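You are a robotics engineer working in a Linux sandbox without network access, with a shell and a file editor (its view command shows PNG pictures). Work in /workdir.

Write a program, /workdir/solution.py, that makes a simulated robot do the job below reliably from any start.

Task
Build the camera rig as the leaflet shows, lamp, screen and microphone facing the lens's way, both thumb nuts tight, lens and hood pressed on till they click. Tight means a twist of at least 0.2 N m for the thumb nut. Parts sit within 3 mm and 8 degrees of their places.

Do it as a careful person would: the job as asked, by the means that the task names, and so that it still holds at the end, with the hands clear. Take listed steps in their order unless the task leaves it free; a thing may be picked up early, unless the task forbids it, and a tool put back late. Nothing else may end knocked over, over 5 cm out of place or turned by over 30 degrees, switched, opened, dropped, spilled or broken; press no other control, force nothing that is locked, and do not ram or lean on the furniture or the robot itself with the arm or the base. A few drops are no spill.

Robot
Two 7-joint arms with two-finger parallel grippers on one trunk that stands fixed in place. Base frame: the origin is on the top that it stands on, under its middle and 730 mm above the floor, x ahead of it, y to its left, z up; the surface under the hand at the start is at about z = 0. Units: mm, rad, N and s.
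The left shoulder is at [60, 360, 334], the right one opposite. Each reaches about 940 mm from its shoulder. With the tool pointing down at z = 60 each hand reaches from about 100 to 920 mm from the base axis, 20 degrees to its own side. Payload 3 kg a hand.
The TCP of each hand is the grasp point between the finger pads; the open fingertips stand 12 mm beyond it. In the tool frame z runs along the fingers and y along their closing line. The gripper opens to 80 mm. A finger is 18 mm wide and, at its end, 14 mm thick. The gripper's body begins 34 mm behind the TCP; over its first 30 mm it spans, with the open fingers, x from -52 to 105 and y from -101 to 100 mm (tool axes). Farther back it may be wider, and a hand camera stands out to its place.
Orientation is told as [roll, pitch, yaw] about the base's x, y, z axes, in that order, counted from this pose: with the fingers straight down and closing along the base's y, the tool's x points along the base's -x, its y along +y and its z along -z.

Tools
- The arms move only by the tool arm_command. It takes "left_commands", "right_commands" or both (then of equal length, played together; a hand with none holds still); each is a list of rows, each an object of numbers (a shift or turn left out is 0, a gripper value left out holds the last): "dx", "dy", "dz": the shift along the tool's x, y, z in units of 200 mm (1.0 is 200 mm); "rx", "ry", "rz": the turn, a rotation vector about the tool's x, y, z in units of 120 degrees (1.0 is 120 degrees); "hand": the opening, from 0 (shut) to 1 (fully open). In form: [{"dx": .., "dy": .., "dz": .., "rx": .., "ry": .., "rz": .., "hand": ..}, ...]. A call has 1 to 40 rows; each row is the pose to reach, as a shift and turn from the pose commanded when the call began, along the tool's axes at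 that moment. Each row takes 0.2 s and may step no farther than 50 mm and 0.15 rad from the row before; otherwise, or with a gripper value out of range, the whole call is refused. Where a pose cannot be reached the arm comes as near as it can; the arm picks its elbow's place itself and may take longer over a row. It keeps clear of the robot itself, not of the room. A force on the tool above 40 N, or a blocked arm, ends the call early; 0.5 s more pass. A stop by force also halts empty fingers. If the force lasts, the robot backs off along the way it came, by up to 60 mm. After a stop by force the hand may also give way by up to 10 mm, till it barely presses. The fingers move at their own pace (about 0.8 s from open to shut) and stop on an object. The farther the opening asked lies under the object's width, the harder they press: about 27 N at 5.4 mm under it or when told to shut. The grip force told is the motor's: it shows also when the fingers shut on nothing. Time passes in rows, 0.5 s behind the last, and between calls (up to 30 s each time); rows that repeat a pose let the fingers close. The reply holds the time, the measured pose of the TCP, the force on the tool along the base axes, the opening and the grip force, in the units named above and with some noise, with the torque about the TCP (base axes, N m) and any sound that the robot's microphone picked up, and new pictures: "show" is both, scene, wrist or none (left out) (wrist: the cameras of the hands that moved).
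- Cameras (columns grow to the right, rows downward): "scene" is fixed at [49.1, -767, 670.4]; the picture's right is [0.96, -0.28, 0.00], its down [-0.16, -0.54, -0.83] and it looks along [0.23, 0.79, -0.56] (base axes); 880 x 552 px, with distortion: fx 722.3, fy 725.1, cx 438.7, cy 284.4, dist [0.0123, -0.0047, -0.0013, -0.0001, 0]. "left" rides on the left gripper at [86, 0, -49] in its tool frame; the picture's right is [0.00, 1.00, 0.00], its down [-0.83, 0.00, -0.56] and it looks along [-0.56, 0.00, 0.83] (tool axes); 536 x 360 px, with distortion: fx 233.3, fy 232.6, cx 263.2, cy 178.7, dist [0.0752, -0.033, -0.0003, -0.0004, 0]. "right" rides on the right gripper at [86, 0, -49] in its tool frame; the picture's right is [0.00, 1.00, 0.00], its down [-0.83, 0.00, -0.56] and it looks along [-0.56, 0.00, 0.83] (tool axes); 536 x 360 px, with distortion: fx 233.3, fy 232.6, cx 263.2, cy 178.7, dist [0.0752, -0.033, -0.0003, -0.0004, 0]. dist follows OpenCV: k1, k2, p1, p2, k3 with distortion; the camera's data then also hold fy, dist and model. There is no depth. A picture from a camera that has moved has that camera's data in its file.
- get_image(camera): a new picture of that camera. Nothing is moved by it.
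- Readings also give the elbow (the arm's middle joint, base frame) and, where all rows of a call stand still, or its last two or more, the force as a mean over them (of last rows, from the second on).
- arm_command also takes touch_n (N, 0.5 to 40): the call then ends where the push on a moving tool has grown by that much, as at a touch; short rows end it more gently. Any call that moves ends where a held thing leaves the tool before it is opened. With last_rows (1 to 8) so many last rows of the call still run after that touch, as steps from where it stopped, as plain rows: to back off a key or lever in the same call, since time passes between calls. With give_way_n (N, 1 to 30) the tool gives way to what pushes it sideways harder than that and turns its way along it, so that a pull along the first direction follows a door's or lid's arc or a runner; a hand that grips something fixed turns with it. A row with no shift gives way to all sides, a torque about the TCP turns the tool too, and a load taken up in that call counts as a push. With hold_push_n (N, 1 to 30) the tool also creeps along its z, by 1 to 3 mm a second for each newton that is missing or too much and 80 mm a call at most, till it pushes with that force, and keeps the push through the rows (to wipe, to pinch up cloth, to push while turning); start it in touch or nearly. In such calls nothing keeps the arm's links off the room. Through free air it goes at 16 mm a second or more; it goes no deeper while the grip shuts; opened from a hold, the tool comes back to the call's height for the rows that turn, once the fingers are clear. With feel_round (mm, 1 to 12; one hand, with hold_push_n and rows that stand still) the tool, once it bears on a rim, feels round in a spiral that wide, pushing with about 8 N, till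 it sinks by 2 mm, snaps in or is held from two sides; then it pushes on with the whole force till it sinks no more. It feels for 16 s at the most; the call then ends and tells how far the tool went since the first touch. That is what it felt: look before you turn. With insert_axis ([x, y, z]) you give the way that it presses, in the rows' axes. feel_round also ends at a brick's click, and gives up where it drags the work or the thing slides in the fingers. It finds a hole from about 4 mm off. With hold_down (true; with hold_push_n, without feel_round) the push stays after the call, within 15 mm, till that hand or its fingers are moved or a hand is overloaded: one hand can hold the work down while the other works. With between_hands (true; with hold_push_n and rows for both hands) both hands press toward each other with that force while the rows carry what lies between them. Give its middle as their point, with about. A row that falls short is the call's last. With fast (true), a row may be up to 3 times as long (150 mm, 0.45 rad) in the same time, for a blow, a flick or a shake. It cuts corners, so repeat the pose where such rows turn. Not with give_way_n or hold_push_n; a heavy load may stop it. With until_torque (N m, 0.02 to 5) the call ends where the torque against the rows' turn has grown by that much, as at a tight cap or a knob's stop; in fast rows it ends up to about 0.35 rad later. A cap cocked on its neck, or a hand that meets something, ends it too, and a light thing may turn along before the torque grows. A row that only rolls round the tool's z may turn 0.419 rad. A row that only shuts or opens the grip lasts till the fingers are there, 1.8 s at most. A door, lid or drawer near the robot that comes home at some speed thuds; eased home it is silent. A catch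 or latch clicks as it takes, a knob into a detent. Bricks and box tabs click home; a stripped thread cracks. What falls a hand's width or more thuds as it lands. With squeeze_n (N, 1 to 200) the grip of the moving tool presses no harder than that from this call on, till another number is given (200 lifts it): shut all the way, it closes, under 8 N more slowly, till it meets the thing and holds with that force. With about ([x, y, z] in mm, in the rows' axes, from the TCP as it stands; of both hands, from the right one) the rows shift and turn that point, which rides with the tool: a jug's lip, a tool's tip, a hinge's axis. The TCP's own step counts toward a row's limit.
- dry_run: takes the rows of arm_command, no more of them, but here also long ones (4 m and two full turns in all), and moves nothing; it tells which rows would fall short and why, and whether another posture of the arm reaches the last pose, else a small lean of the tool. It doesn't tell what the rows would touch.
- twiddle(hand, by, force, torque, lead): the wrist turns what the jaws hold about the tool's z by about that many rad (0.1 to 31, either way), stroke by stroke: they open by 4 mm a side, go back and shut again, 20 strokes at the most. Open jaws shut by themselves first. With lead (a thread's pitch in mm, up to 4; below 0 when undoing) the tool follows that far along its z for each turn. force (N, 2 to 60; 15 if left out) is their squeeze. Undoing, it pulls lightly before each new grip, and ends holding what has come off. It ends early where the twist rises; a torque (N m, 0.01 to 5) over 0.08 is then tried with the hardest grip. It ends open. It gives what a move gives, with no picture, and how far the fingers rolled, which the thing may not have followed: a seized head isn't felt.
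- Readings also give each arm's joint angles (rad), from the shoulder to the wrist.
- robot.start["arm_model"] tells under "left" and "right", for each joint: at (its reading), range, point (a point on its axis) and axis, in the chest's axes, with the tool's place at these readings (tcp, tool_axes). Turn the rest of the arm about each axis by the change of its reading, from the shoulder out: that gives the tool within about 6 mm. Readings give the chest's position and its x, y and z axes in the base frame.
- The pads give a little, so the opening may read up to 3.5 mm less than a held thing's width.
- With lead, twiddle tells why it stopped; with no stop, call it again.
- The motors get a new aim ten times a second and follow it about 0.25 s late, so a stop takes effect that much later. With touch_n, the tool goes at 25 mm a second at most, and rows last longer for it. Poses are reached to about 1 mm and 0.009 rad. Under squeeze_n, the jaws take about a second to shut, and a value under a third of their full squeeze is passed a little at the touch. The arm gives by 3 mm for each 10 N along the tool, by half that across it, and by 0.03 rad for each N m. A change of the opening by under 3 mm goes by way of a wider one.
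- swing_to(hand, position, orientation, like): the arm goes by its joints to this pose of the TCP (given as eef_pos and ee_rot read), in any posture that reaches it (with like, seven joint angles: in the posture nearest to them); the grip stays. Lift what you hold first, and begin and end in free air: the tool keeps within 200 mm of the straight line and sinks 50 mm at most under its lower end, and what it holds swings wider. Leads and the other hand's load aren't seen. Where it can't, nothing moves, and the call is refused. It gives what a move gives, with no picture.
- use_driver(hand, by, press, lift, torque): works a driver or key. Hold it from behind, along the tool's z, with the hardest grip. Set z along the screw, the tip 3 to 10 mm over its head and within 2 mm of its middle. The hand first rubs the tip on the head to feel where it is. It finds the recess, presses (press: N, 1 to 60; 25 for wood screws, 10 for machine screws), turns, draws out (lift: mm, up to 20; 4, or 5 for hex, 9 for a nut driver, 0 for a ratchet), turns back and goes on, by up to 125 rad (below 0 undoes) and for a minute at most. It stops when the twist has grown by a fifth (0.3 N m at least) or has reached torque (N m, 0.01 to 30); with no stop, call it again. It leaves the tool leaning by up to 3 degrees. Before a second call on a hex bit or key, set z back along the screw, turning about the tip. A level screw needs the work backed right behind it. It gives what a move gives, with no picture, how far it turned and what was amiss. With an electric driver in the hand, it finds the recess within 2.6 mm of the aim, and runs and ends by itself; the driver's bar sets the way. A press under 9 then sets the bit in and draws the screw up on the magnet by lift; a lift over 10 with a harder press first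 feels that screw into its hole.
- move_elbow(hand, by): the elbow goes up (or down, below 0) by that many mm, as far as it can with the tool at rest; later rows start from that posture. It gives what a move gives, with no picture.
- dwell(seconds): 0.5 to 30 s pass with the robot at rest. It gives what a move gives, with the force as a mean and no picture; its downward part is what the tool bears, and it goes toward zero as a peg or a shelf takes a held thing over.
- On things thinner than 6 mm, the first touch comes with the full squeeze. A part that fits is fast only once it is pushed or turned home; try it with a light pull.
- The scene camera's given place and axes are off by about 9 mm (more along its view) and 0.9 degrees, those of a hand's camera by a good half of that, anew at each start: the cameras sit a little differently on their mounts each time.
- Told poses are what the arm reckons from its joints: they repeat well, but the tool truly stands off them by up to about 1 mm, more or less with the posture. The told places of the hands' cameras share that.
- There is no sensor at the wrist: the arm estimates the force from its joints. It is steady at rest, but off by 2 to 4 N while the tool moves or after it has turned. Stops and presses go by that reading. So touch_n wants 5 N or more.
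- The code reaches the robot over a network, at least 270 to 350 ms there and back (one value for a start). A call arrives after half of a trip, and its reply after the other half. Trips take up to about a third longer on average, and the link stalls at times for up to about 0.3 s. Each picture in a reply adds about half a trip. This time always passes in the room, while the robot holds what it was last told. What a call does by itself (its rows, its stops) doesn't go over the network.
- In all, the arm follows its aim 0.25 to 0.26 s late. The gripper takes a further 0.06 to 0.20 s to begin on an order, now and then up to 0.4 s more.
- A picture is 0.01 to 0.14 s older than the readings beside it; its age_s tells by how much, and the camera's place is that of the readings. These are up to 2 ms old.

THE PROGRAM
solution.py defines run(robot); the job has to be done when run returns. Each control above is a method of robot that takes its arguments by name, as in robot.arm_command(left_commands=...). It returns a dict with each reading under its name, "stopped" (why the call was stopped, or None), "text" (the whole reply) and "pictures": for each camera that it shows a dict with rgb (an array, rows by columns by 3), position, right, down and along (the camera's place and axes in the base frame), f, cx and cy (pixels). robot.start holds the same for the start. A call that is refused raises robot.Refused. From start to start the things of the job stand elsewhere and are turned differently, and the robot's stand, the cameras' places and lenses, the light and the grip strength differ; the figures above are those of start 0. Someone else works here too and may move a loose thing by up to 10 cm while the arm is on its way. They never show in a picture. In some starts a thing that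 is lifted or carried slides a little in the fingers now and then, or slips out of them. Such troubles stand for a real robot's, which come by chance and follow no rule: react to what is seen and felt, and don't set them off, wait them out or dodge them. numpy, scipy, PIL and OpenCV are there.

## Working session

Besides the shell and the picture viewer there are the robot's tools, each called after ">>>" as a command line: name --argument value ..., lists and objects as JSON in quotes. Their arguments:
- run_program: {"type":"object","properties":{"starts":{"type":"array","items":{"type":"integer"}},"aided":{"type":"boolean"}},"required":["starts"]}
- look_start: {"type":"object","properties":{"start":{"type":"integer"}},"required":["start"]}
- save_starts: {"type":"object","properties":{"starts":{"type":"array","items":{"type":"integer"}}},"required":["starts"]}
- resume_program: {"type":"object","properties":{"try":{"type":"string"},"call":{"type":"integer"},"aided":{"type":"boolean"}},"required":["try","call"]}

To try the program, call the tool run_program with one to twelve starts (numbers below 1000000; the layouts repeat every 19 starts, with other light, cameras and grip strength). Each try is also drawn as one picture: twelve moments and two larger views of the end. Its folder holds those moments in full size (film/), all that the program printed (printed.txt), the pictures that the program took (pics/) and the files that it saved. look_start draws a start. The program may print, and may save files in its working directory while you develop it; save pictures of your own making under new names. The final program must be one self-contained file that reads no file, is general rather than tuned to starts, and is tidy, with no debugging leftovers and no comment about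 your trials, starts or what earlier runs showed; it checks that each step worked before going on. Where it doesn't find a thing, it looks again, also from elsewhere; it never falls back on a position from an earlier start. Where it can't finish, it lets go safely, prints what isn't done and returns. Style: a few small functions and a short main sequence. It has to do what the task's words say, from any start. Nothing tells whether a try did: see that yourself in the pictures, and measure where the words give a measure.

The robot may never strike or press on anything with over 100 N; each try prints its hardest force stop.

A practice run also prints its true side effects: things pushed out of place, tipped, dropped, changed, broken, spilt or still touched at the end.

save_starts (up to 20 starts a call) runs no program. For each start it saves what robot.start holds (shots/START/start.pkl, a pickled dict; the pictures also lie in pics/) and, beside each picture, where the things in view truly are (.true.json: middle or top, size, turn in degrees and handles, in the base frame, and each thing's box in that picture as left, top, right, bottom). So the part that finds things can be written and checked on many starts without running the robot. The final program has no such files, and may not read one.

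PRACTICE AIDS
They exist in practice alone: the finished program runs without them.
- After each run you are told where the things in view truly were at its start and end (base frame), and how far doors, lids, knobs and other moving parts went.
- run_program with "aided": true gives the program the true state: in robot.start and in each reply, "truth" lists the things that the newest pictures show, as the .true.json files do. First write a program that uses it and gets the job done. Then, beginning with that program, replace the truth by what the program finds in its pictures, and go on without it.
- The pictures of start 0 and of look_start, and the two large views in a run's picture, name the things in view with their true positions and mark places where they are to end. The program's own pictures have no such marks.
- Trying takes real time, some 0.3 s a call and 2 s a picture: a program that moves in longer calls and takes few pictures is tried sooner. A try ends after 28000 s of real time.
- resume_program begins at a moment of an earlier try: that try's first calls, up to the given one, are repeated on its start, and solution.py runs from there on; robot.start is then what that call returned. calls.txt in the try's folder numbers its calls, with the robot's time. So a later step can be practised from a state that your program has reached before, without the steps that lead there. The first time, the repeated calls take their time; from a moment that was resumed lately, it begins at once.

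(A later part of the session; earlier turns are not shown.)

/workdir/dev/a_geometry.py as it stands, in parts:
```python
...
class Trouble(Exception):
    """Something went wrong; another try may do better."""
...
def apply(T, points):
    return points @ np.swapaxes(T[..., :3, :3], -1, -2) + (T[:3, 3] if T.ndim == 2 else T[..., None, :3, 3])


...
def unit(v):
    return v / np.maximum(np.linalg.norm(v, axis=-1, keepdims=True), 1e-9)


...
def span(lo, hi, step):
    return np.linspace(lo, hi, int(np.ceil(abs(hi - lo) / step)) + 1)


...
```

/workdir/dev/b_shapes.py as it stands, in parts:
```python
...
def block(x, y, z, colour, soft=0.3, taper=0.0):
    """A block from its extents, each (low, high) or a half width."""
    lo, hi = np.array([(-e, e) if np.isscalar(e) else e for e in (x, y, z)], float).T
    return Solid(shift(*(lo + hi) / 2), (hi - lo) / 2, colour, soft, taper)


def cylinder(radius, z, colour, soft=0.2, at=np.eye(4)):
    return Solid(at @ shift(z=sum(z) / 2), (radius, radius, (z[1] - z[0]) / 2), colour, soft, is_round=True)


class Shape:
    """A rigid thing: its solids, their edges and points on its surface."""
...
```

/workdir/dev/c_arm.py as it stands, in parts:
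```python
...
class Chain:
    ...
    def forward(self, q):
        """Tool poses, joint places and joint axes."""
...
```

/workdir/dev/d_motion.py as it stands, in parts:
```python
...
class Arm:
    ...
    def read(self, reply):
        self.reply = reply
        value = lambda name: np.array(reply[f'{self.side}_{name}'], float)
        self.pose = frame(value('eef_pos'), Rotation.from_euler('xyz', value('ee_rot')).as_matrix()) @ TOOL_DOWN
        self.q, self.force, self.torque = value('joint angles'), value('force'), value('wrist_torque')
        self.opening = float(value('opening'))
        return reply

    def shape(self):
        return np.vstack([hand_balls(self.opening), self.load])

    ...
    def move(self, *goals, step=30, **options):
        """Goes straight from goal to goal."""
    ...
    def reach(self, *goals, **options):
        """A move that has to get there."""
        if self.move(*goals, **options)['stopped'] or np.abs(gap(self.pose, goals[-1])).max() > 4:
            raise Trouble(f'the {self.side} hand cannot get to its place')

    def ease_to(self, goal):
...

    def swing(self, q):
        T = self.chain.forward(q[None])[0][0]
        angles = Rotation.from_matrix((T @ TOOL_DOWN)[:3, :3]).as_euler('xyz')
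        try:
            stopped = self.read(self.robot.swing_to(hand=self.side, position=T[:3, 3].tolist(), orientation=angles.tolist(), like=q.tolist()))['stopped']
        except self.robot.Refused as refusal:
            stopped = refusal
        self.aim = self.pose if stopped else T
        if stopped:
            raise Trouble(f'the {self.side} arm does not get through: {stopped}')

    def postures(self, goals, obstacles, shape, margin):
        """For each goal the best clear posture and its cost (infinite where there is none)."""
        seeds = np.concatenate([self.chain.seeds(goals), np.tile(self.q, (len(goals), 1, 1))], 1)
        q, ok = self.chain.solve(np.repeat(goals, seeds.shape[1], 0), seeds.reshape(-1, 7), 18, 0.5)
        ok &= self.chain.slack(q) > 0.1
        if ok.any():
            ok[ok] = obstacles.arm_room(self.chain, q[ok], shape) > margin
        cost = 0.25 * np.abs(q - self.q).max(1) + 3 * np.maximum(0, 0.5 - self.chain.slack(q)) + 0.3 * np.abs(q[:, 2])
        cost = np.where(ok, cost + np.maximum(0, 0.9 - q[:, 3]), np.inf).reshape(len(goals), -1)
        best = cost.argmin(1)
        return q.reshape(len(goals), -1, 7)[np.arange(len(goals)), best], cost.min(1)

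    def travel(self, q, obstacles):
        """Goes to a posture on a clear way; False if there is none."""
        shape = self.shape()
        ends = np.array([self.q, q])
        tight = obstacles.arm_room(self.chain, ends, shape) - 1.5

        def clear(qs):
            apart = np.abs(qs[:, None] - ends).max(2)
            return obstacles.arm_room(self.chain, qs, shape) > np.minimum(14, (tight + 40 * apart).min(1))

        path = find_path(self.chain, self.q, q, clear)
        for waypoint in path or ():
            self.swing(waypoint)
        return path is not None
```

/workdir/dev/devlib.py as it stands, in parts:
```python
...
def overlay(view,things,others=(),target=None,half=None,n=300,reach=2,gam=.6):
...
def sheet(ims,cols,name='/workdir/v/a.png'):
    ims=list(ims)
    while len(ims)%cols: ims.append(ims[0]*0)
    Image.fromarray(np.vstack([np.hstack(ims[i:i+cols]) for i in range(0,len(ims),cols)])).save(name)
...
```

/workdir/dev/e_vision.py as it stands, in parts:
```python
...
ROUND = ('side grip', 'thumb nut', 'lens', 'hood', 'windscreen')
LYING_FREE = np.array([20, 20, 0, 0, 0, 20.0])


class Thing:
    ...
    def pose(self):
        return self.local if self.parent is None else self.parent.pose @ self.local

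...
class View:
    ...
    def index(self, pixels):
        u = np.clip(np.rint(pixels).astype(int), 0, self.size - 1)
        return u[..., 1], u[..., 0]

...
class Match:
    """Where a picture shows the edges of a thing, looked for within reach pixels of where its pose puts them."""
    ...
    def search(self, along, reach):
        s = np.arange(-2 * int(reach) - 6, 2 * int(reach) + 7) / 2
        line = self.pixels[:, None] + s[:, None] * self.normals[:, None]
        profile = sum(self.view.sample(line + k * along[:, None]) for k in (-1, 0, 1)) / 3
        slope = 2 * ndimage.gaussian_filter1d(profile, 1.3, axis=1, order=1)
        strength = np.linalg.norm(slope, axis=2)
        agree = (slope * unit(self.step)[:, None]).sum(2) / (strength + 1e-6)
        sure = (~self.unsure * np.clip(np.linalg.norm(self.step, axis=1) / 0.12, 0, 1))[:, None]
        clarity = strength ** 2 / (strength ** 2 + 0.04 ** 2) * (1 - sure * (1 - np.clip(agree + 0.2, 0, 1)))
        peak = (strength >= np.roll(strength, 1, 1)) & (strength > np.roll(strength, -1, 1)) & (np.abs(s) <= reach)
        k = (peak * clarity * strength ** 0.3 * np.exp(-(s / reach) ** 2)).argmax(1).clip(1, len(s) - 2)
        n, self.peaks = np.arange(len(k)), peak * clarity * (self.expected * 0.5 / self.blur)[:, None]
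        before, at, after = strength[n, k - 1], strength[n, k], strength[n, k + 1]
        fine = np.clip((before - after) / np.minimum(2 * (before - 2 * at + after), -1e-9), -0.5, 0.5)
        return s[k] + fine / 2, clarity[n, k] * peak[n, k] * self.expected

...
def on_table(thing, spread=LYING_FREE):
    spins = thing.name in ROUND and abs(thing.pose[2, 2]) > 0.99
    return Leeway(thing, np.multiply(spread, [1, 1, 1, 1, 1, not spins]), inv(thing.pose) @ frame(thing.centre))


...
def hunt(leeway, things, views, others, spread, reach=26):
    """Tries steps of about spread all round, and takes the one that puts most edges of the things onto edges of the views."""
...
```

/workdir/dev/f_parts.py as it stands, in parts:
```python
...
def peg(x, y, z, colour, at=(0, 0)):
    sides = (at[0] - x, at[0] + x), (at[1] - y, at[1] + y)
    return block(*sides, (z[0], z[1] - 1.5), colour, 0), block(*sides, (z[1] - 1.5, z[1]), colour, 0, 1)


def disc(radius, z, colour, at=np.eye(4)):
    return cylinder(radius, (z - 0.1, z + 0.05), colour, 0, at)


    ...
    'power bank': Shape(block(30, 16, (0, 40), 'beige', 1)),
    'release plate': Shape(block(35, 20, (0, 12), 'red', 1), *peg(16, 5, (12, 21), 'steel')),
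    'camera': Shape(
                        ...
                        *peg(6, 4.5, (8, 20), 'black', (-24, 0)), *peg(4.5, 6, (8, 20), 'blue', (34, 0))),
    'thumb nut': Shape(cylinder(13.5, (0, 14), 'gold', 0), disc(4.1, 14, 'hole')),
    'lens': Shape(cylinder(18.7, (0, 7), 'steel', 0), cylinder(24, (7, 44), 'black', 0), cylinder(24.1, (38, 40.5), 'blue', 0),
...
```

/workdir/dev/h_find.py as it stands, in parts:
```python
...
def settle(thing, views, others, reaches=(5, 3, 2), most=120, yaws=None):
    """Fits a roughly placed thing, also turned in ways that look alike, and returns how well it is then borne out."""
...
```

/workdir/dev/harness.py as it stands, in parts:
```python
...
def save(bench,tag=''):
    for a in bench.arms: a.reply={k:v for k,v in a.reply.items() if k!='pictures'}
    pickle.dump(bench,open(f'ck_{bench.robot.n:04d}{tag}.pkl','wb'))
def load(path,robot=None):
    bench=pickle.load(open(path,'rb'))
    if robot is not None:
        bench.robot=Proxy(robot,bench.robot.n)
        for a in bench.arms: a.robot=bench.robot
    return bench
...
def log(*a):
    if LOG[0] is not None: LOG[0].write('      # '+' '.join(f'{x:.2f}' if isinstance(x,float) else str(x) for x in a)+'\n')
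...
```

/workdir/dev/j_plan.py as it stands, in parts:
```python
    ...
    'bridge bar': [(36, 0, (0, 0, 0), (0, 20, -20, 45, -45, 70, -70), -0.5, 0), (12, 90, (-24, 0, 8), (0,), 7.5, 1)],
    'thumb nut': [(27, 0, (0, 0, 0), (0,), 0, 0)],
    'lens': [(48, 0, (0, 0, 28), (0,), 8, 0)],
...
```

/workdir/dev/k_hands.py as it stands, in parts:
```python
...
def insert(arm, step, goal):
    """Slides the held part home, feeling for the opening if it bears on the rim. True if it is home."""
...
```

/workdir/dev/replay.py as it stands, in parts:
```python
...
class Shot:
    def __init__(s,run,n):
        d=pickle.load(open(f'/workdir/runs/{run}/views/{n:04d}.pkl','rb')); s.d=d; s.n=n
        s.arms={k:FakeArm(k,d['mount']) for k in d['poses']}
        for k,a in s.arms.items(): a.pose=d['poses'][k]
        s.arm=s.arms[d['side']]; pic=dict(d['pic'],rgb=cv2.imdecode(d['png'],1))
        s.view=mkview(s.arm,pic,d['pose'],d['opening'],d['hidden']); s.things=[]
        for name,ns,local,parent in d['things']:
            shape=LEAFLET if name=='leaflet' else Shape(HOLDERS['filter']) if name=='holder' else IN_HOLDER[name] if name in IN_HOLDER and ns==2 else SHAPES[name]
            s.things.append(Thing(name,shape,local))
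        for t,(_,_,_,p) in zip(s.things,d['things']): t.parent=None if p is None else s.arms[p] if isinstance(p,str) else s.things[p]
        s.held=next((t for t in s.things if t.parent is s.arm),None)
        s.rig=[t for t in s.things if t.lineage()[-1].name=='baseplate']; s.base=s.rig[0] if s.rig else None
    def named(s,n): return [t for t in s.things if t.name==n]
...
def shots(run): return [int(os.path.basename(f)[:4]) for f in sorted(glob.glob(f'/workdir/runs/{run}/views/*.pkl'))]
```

```bash
cd /workdir; f(){ grep -B1 -m${3:-1} -E "$2" runs/016_start$1/calls.log | grep -oE "^[0-9]+ get_image" | cut -d' ' -f1 | tr '\n' ' '; echo " <- $1 $2"; }; f 1 "close-up memory card"; f 1 "grip \[0.0, -0.12, 0.24"; f 14 "grip \[0.22, 0.23"; f 10 "grip \[0.75\] \[-3.66"; f 3 "close-up release plate \[0.42"; f 10 "grip \[0.8\] \[-1.25";  f 14 "grip \[0.0, -0.12"; f 10 "grip \[0.57\] \[ 0.73"; f 10 "grip \[0.38, 0.31"; cat dev/devlib.py | head -100
```

```text
136  <- 1 close-up memory card
142  <- 1 grip \[0.0, -0.12, 0.24
233  <- 14 grip \[0.22, 0.23
60  <- 10 grip \[0.75\] \[-3.66
70  <- 3 close-up release plate \[0.42
242  <- 10 grip \[0.8\] \[-1.25
125  <- 14 grip \[0.0, -0.12
97  <- 10 grip \[0.57\] \[ 0.73
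155  <- 10 grip \[0.38, 0.31
import sys; sys.path.insert(0,'/workdir/dev')
from e_vision import *
import b_shapes, pickle, time, glob, json
from PIL import Image
class FakeArm:
    def __init__(s,side,mount=CAMERA_MOUNT): s.side=side; s.mount=Mount(); s.mount.local=mount; s.opening=80
def mkview(arm,pic,pose,opening=80,hidden=np.zeros((0,4))):
    arm.pose=pose if isinstance(pose,np.ndarray) else frame(*pose); arm.opening=opening
    v=View(pic,arm,hidden); v.rgb=pic['rgb']; return v
def overlay(view,things,others=(),target=None,half=None,n=300,reach=2,gam=.6):
    c=view.project(things[0].centre if target is None else np.array(target,float))
    if half is None: half=things[0].shape.radius*1.05
    d=np.linalg.norm(view.camera[:3,3]-(things[0].centre if target is None else target)); h=half/d*233*1.1; s=n/2/h
    M=np.array([[-s,0,n/2+s*c[0]],[0,-s,n/2+s*c[1]]])
    im=cv2.warpAffine(np.clip(view.image*.45,0,1),M,(n,n),flags=cv2.INTER_CUBIC); im=(255*np.clip(im,0,1)**gam).astype(np.uint8)
    for t in things:
        m=Match(view,t,list({*others,*things}),reach,2000)
        for p,o,w in zip(m.pixels,m.offsets,m.weights/np.maximum(m.expected,1e-6)):
            q=M@np.r_[p,1]
            cv2.circle(im,(int(q[0]*8),int(q[1]*8)),6,(0,255,0) if w>.3 and abs(o)<.6 else (255,255,0) if w>.3 else (255,0,255),-1,8,3)
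    return im
def sheet(ims,cols,name='/workdir/v/a.png'):
    ims=list(ims)
    while len(ims)%cols: ims.append(ims[0]*0)
    Image.fromarray(np.vstack([np.hstack(ims[i:i+cols]) for i in range(0,len(ims),cols)])).save(name)
def paramfit(build,P,thing,views,others,reaches=(4,3,2,2,1.5),spread=LYING_FREE,prior=3.):
    """fit dict of numbers P of build(**P) and the pose"""
    keys=list(P); P0=dict(P)
    for reach in reaches:
        thing.shape=build(**P); ms=[m for m in (Match(v,thing,list({*others,thing}),reach,3000) for v in views) if len(m.index)]
        alt=[]
        for k in keys:
            for e in(1e-3,-1e-3):
                s=build(**{**P,k:P[k]+e})
                if len(s.edges)==len(thing.shape.edges): alt.append((s,e)); break
            else: alt.append((thing.shape,1))
        J=[];r=[];w=[]; piv=frame(thing.centre)
        for m in ms:
            world,miss,g=m.linear(); eye=apply(inv(thing.pose),m.view.camera[:3,3])
            cols=[(((facing_edges(s.edges,eye)[0][m.index]-m.points)/e).clip(-3,3)@thing.pose[:3,:3].T*g).sum(1) for s,e in alt]
            J.append(np.c_[twist_rows(world,g,piv),np.array(cols).T.reshape(len(g),-1)]); r.append(miss); w.append(m.weights)
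        J,r,w=np.vstack(J),np.concatenate(r),np.concatenate(w); sp=np.r_[spread+1e-6,np.full(len(keys),prior)]
        x=np.zeros(len(sp)); off=np.r_[np.zeros(6),[P[k]-P0[k] for k in keys]]
        for it in range(6):
            ww=w/(1+((r-J@x)/(.45*reach))**2)**2/.36
            C=np.linalg.inv(J.T@(J*ww[:,None])+np.diag(sp**-2.)); x=C@(J.T@(r*ww)-off/sp**2)
        thing.local=thing.local@inv(thing.pose)@piv@nudge(x[:6])@inv(piv)@thing.pose
        for k,d in zip(keys,x[6:]): P[k]=float(P[k]+d)
    thing.shape=build(**P); sd=np.sqrt(np.diag(C))[6:]
    return ' '.join(f'{k}={P[k]:.2f}'+(f'(±{s:.1f})' if s>.15 else '') for k,s in zip(keys,sd))
def orthoview(view,T,ur,vr,s=6,step=5,gam=.6):
    """picture of the plane T (its x right, y up)"""
    U,W=np.meshgrid(np.arange(ur[0],ur[1],1/s),np.arange(vr[1],vr[0],-1/s))
    uv=view.project(apply(T,np.stack([U,W,0*U],-1))).astype(np.float32)
    im=(255*np.clip(cv2.remap(view.image*.45,uv[...,0],uv[...,1],cv2.INTER_CUBIC),0,1)**gam).astype(np.uint8)
    ov=im.copy()
    for a in range(-400,800,step):
        x=int((a-ur[0])*s); y=int((vr[1]-a)*s)
        cv2.line(ov,(x,0),(x,9999),(0,255,255),1); cv2.line(ov,(0,y),(9999,y),(0,255,255),1)
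    im=cv2.addWeighted(im,.85,ov,.15,0)
    for a in range(-400,800,2*step):
        x=int((a-ur[0])*s); y=int((vr[1]-a)*s)
        cv2.putText(im,str(a),(x+1,10),0,.36,(255,255,0),1); cv2.putText(im,str(a),(1,y-2),0,.36,(255,255,0),1)
    return im
def facing(views,T,n=3,dmax=400):
    """views that look most squarely and closely at plane T"""
    def sc(v):
        d=v.camera[:3,3]-T[:3,3]; L=np.linalg.norm(d)
        return -abs(d@T[:3,2])**2/L**3*(v.mask[v.index(v.project(T[:3,3]))] and (d@v.camera[:3,2]<0))
    return sorted(views,key=sc)[:n]
def load_survey(s):
    D=pickle.load(open(sorted(glob.glob(f'/workdir/runs/00[89]_start{s}/survey.pkl'))[-1],'rb'))
    arms={k:FakeArm(k) for k in('left','right')}
    return list(arms.values()),[mkview(arms[d['side']],d['pic'],d['pose'],80,d['hidden']) for d in D]
def mosaic(views,z=0,xr=(-100,850),yr=(-900,800),s=.5):
    Xs,Ys=np.meshgrid(np.arange(xr[1],xr[0],-1/s),np.arange(yr[1],yr[0],-1/s),indexing='ij'); P=np.stack([Xs,Ys,0*Xs+z],-1)
    st=[]
    for v in views:
        u=v.project(P); c=v.sample(u); c[~v.mask[v.index(u)]]=np.nan; st.append(c)
    import warnings; warnings.simplefilter('ignore')
    im=(255*np.clip(np.nan_to_num(np.nanmedian(st,0))*.5,0,1)**.8).astype(np.uint8)
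    return im,(lambda p:(int((yr[1]-p[1])*s),int((xr[1]-p[0])*s)))
def load_cal(s):
    arms,V=load_survey(s); m,P=pickle.load(open('/workdir/dev/cal.pkl','rb'))[s]
    for a,k in zip(arms,m): a.mount.local=k
    return arms,V,P
TRUE_NAMES={'rig baseplate':'baseplate','video camera':'camera','camera battery':'battery','video lamp':'lamp','amber filter':'filter','camera lens':'lens'}
TRUE_OFF={'camera':shift(0,3.5),'lamp':shift(0,3.15),'microphone':shift(0,4),'monitor':turn(Z,180),'memory card':shift(z=5),'filter':shift(z=5)}
def truth_poses(things):
    out=[]
    for t in things:
        n=TRUE_NAMES.get(t['name'],t['name']); out.append((n,shift(*t['centre'][:2])@turn(Z,t['yaw'])@TRUE_OFF.get(n,np.eye(4))))
    return out
def truth_start(s): return truth_poses(json.load(open(f'/workdir/shots/{s}/pics/000_scene.true.json'))['things'])
```

```bash
cd /workdir; cat > /tmp/sh2.py <<'E'
import sys; sys.path.insert(0,'/workdir/dev')
from replay import *
# usage: sh2.py run:n:name ...   zoomed overlay on one thing
ims=[]
for a in sys.argv[1:]:
    r,n,name=a.split(':'); s=Shot(r if '_' in r else '016_start'+r,int(n))
    t=s.held if name=='held' else min((t for t in s.things if t.name.startswith(name)),key=lambda t:np.linalg.norm(t.centre-s.arm.pose[:3,3]))
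    im=overlay(s.view,[t],s.things,half=max(t.shape.radius*1.1,32),n=400); cv2.putText(im,a,(3,14),0,.5,(255,0,0),1); ims.append(im)
sheet(ims,3)
E
python3 /tmp/sh2.py 1:136:mem 1:142:held 14:233:held 10:60:held 3:70:rel 10:242:held 14:125:held 10:97:held 10:155:held
```

```text
(no output)
```

View /workdir/v/a.png

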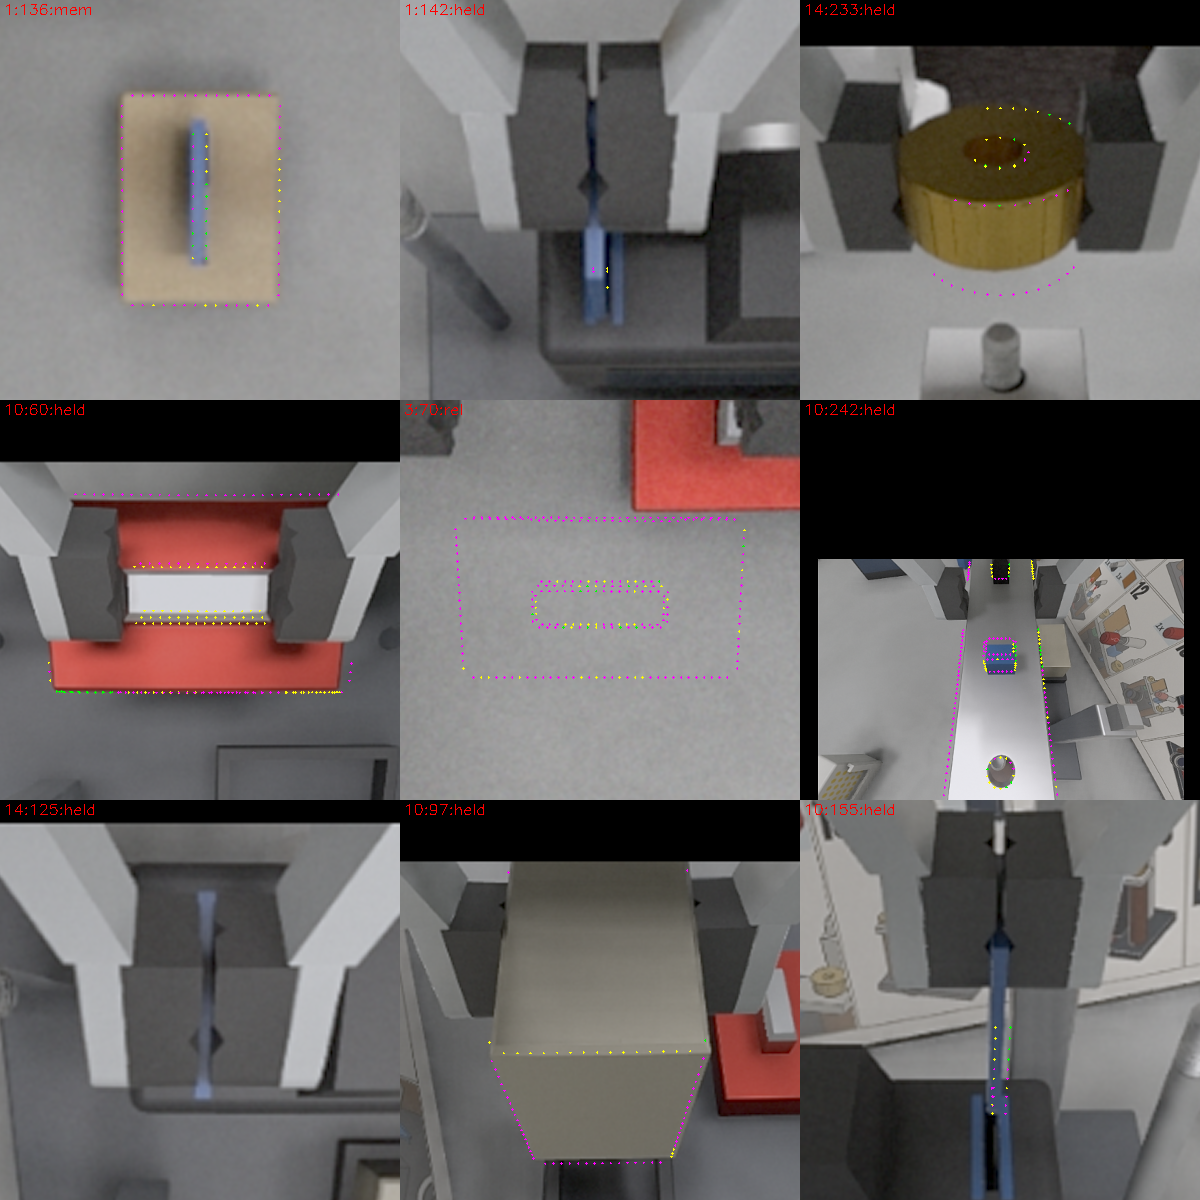

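```bash
cd /workdir; cat > /tmp/sh3.py <<'E'
import sys; sys.path.insert(0,'/workdir/dev')
from replay import *
# low, close views of a named thing
name=sys.argv[1]; half=float(sys.argv[2]); rows=[]
for st in map(int,sys.argv[3].split(',')):
    run=f'016_start{st}'
    for n in shots(run):
        d=pickle.load(open(f'/workdir/runs/{run}/views/{n:04d}.pkl','rb')); cam=d['pose']@d['mount']
        def pose(i):
            nm,_,loc,p=d['things'][i]; return loc if p is None else d['poses'][p]@loc if isinstance(p,str) else pose(p)@loc
        for i,t in enumerate(d['things']):
            if t[0]==name:
                c=apply(inv(cam),apply(pose(i),SHAPES[name].centre)); e=unit(apply(inv(pose(i)),cam[:3,3])-SHAPES[name].centre)
                if c[2]>30 and abs(c[0]/c[2])<1 and abs(c[1]/c[2])<.65 and not isinstance(t[3],str): rows.append((np.linalg.norm(c)*(0.2+abs(e[2]))**float(sys.argv[4]),run,n,i,np.linalg.norm(c),e))
rows.sort(key=lambda r:r[0]); ims=[]; last=[]
for _,run,n,i,dist,e in rows:
    if any(r==run and abs(n-m)<7 for r,m in last): continue
    s=Shot(run,n); t=s.things[i]
    if not sum(len(Match(s.view,t,s.things,2,100).index) for _ in [0])>15: continue
    last.append((run,n)); im=overlay(s.view,[t],s.things,half=half,n=400); cv2.putText(im,f'{run[9:]}:{n} d{dist:.0f}',(3,14),0,.5,(255,0,0),1); ims.append(im)
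    if len(ims)==6: break
sheet(ims,3)
E
python3 /tmp/sh3.py "thumb nut" 22 10,1,3,14 1.5
```

```text
(no output)
```

View /workdir/v/a.png

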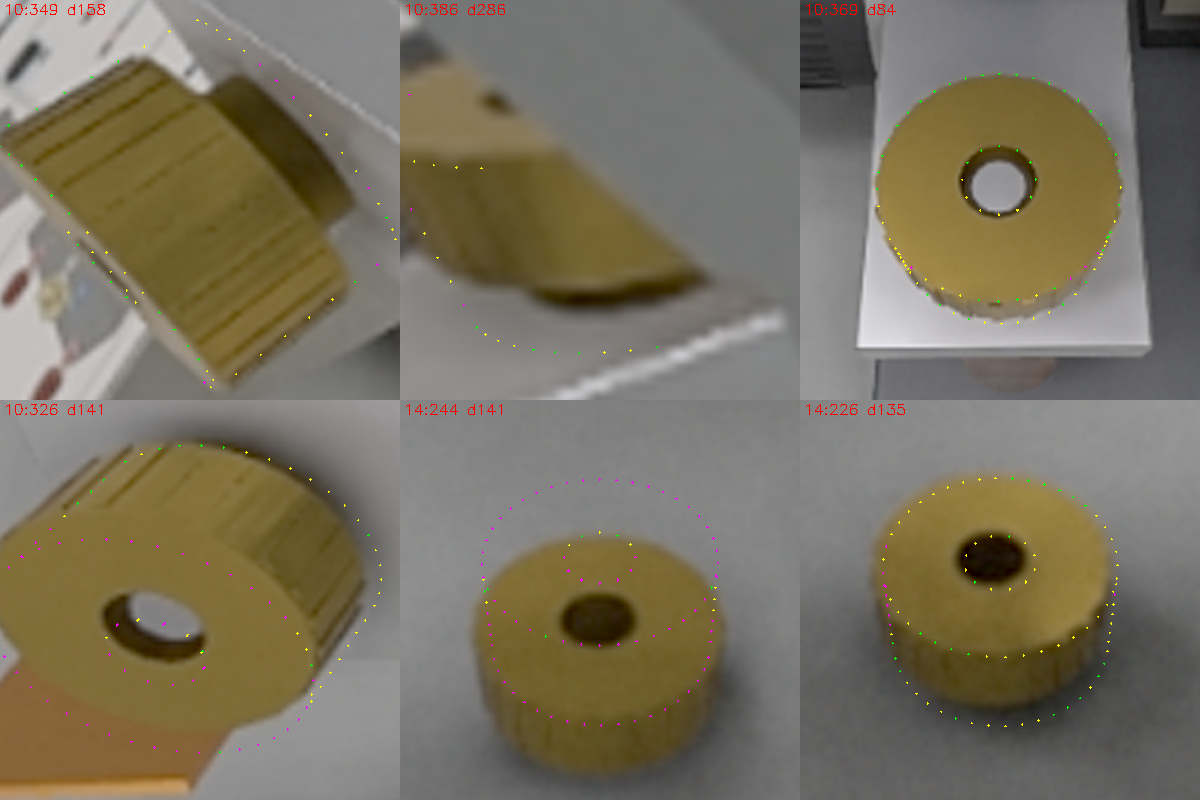

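```bash
cd /workdir; sed -i 's/    last.append((run,n)); im=overlay/    last.append((run,n)); fit([Leeway(t,(2,2,.4,.2,.2,2))],[s.view],s.things,(5,3,2)); im=overlay/' /tmp/sh3.py; python3 /tmp/sh3.py "release plate" 40 10,1,3,14 0.3; cp v/a.png /tmp/a1.png; python3 /tmp/sh3.py "camera" 62 10,1,3,14 0.5; python3 -c "
from PIL import Image; import numpy as np
Image.fromarray(np.vstack([np.array(Image.open(f)) for f in ('/tmp/a1.png','/workdir/v/a.png')])).save('/workdir/v/a.png')"
```

```text
(no output)
```

View /workdir/v/a.png

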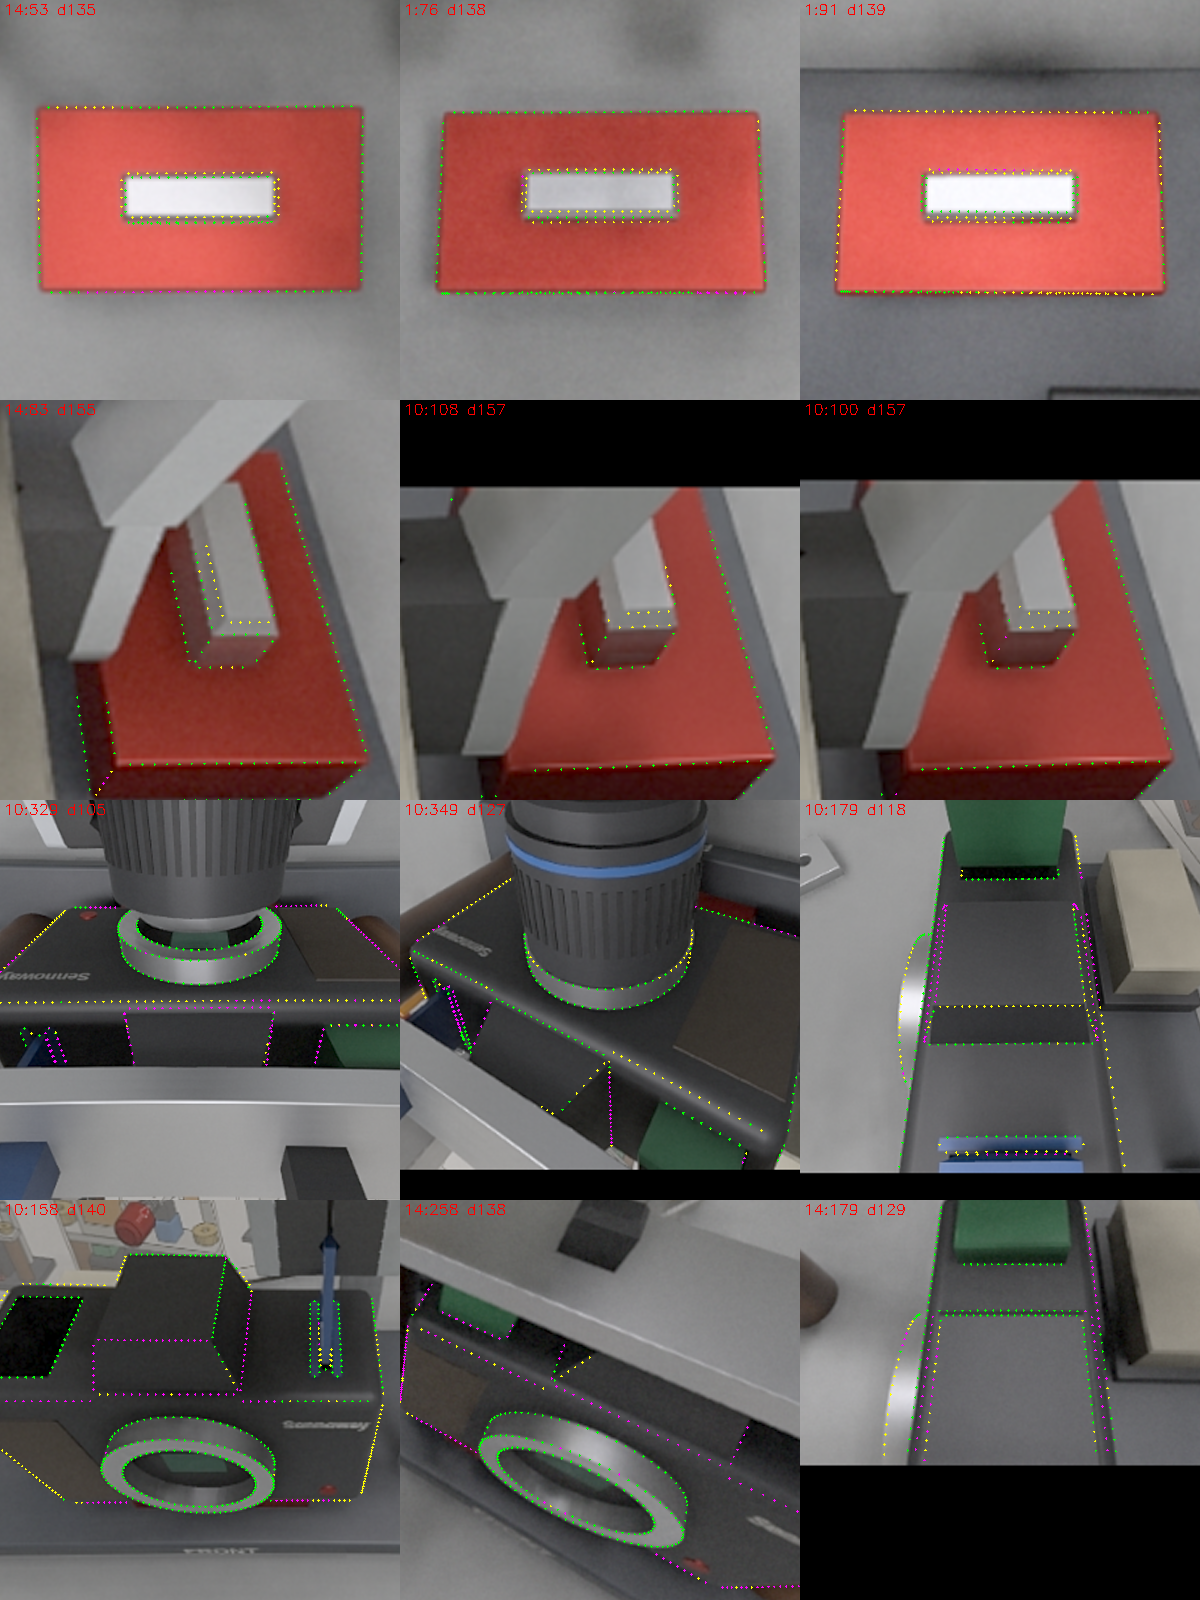

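```bash
cd /workdir/dev; cp -r /workdir/dev /workdir/dev_bak_016; python3 - <<'E'
import re
def sub(f,a,b,n=1):
    s=open(f).read(); assert a in s,(f,a); open(f,'w').write(s.replace(a,b,n))
sub('d_motion.py','''        """A move that has to get there."""
        if self.move(*goals, **options)['stopped'] or np.abs(gap(self.pose, goals[-1])).max() > 4:
            raise Trouble(f'the {self.side} hand cannot get to its place')
''','''        """A move that has to get there. A touch counts when it is felt twice, since the force reading jumps as the joints start."""
        stopped = self.move(*goals, **options)['stopped']
        if stopped and 'touch_n' in options:
            stopped = self.move(goals[-1], **options)['stopped']
        if stopped or np.abs(gap(self.pose, goals[-1])).max() > 4:
            raise Trouble(f'the {self.side} hand cannot get to its place')
''')
s=open('d_motion.py').read()
a=s.index('    def swing(self, q):'); b=s.index('    def postures(')
s=s[:a]+'''    def swing(self, start, end):
        """Makes a straight joint move, in pieces so short that the arm has no cause to take a way of its own, as it would to keep a load level."""
        shares = span(0, 1, 0.1)[:, None]
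        T = self.chain.forward(start + shares * (end - start))[0]
        chord = T[0] + shares[..., None] * (T[-1] - T[0])
        tipped = np.linalg.norm(unit(chord[:, 2, :3]) - T[:, 2, :3], axis=1).max() if self.held else 0
        if tipped > 0.07 or np.linalg.norm(T - chord, axis=1)[:, 3].max() > 120 or T[:, 2, 3].min() < chord[:, 2, 3].min() - 30:
            self.swing(start, (start + end) / 2)
            return self.swing((start + end) / 2, end)
        angles = Rotation.from_matrix((T[-1] @ TOOL_DOWN)[:3, :3]).as_euler('xyz')
        try:
            stopped = self.read(self.robot.swing_to(hand=self.side, position=T[-1, :3, 3].tolist(), orientation=angles.tolist(), like=end.tolist()))['stopped']
        except self.robot.Refused:
            return self.reach(*T[1:])
        self.aim = self.pose if stopped else T[-1]
        log('posture off', self.q - end) if np.abs(self.q - end).max() > 0.1 else None  # dev
        if stopped:
            raise Trouble(f'the {self.side} arm is stopped on its way')

'''+s[b:]
s=s.replace('''        for waypoint in path or ():
            self.swing(waypoint)
''','''        for waypoint in path or ():
            self.swing(self.q, waypoint)
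''')
open('d_motion.py','w').write(s)
sub('f_parts.py',"Shape(cylinder(13.5, (0, 14), 'gold', 0), disc(4.1, 14, 'hole'))","Shape(cylinder(13.5, (4, 14), 'gold', 0), cylinder(7.5, (0, 4), 'gold', 0), disc(4.1, 14, 'hole'))")
sub('f_parts.py',"*peg(16, 5, (12, 21), 'steel'))","block(15.8, 4.8, (12, 21), 'steel', 0.5))")
sub('j_plan.py',"'thumb nut': [(27, 0, (0, 0, 0), (0,), 0, 0)]","'thumb nut': [(27, 0, (0, 0, 0), (0,), 3, 0)]")
sub('e_vision.py',"""        agree = (slope * unit(self.step)[:, None]).sum(2) / (strength + 1e-6)
""","""        agree = (unit(slope @ MOSTLY_HUE) * unit(self.step @ MOSTLY_HUE)[:, None]).sum(2)
""")
sub('e_vision.py',"LYING_FREE = np.array([20, 20, 0, 0, 0, 20.0])\n","LYING_FREE = np.array([20, 20, 0, 0, 0, 20.0])\nMOSTLY_HUE = np.eye(3) - 0.2\n")
E
cat > /tmp/t1.py <<'E'
import sys; sys.path.insert(0,'/workdir/dev')
from replay import *
import e_vision
# re-run close-up confirmations and in-hand fits of run 016 with two polarity settings
import re,collections
res=collections.defaultdict(list)
for st in (10,1,3,14):
    run=f'016_start{st}'; L=open(f'/workdir/runs/{run}/calls.log').read().split('\n')
    for a,b in zip(L,L[1:]):
        m=re.match(r'(\d+) get_image',a); k=re.match(r' +# close-up ([a-z ]+) \[',b)
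        if m and k:
            s=Shot(run,int(m[1])); t=min(s.named(k[1]),key=lambda t:np.linalg.norm(t.centre-s.arm.pose[:3,3])); start=t.local; row=[]
            for M in (np.eye(3),np.eye(3)-0.2):
                e_vision.MOSTLY_HUE=M; t.local=start
                hunt(on_table(t),[t],[s.view],s.things,np.array([1,1,0,0,0,1.5*(t.name not in ROUND)])*2.5,16)
                b_=settle(t,[s.view],s.things,(4,2,2),400,(0,)); g=gap(start,t.local); row+=[b_,np.hypot(*g[:2])]
            res[k[1]].append(row)
for k,v in res.items(): print(k,*[f'{r[0]:.2f}/{r[1]:.1f}>{r[2]:.2f}/{r[3]:.1f}' for r in v])
E
python3 /tmp/t1.py
```

```text
release plate 0.72/3.8>0.97/0.4 0.96/1.2>1.05/1.2 1.08/0.0>1.12/0.0 0.98/0.4>0.99/0.4 0.85/0.1>0.85/0.1 0.37/2.9>0.31/2.1 1.13/0.6>1.14/0.6 0.95/1.0>1.02/1.0
power bank 0.50/4.0>0.35/2.4 1.14/1.2>1.15/1.2 1.25/0.5>1.25/0.5 0.73/1.8>0.74/1.8 1.30/0.7>1.30/0.7
camera 0.93/1.7>0.93/1.7 0.87/1.1>0.87/1.1 0.77/1.0>0.77/1.0 0.89/1.6>0.89/1.6
memory card 0.96/1.4>1.09/1.3 0.64/4.9>1.05/0.6 0.81/0.5>1.01/0.6 0.88/1.2>1.14/1.3
battery 1.07/1.0>1.08/1.0 1.29/0.7>1.29/0.7 1.36/0.2>1.36/0.2 1.18/0.7>1.18/0.7
side grip 1.02/1.2>1.02/1.2 1.05/1.1>1.05/1.1 0.90/0.7>0.92/0.7 0.83/0.4>0.82/0.4 0.89/0.8>0.89/0.8 1.04/1.1>1.04/1.1 0.90/1.3>0.92/1.3 1.00/0.7>1.00/0.7
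bridge bar 1.10/1.5>1.10/1.5 1.05/1.0>1.05/1.0 1.05/1.0>1.05/1.0 1.08/0.9>1.08/0.9
thumb nut 0.72/1.4>0.80/1.5 0.64/1.5>0.87/1.4 0.97/0.4>1.16/0.4 0.83/0.6>0.90/0.6 0.82/1.3>0.90/1.3 0.80/1.0>0.87/0.9 0.74/1.2>0.80/1.2 0.67/9.9>0.28/9.4 0.74/1.2>0.83/1.2
lens 0.70/0.4>0.70/0.4
hood 1.14/1.0>1.14/1.0
shock mount 1.04/1.6>1.09/1.6
lamp 0.32/5.8>0.32/5.7 1.00/1.6>1.00/1.6
microphone 0.91/0.1>0.91/0.2 1.04/1.5>1.04/1.5
```

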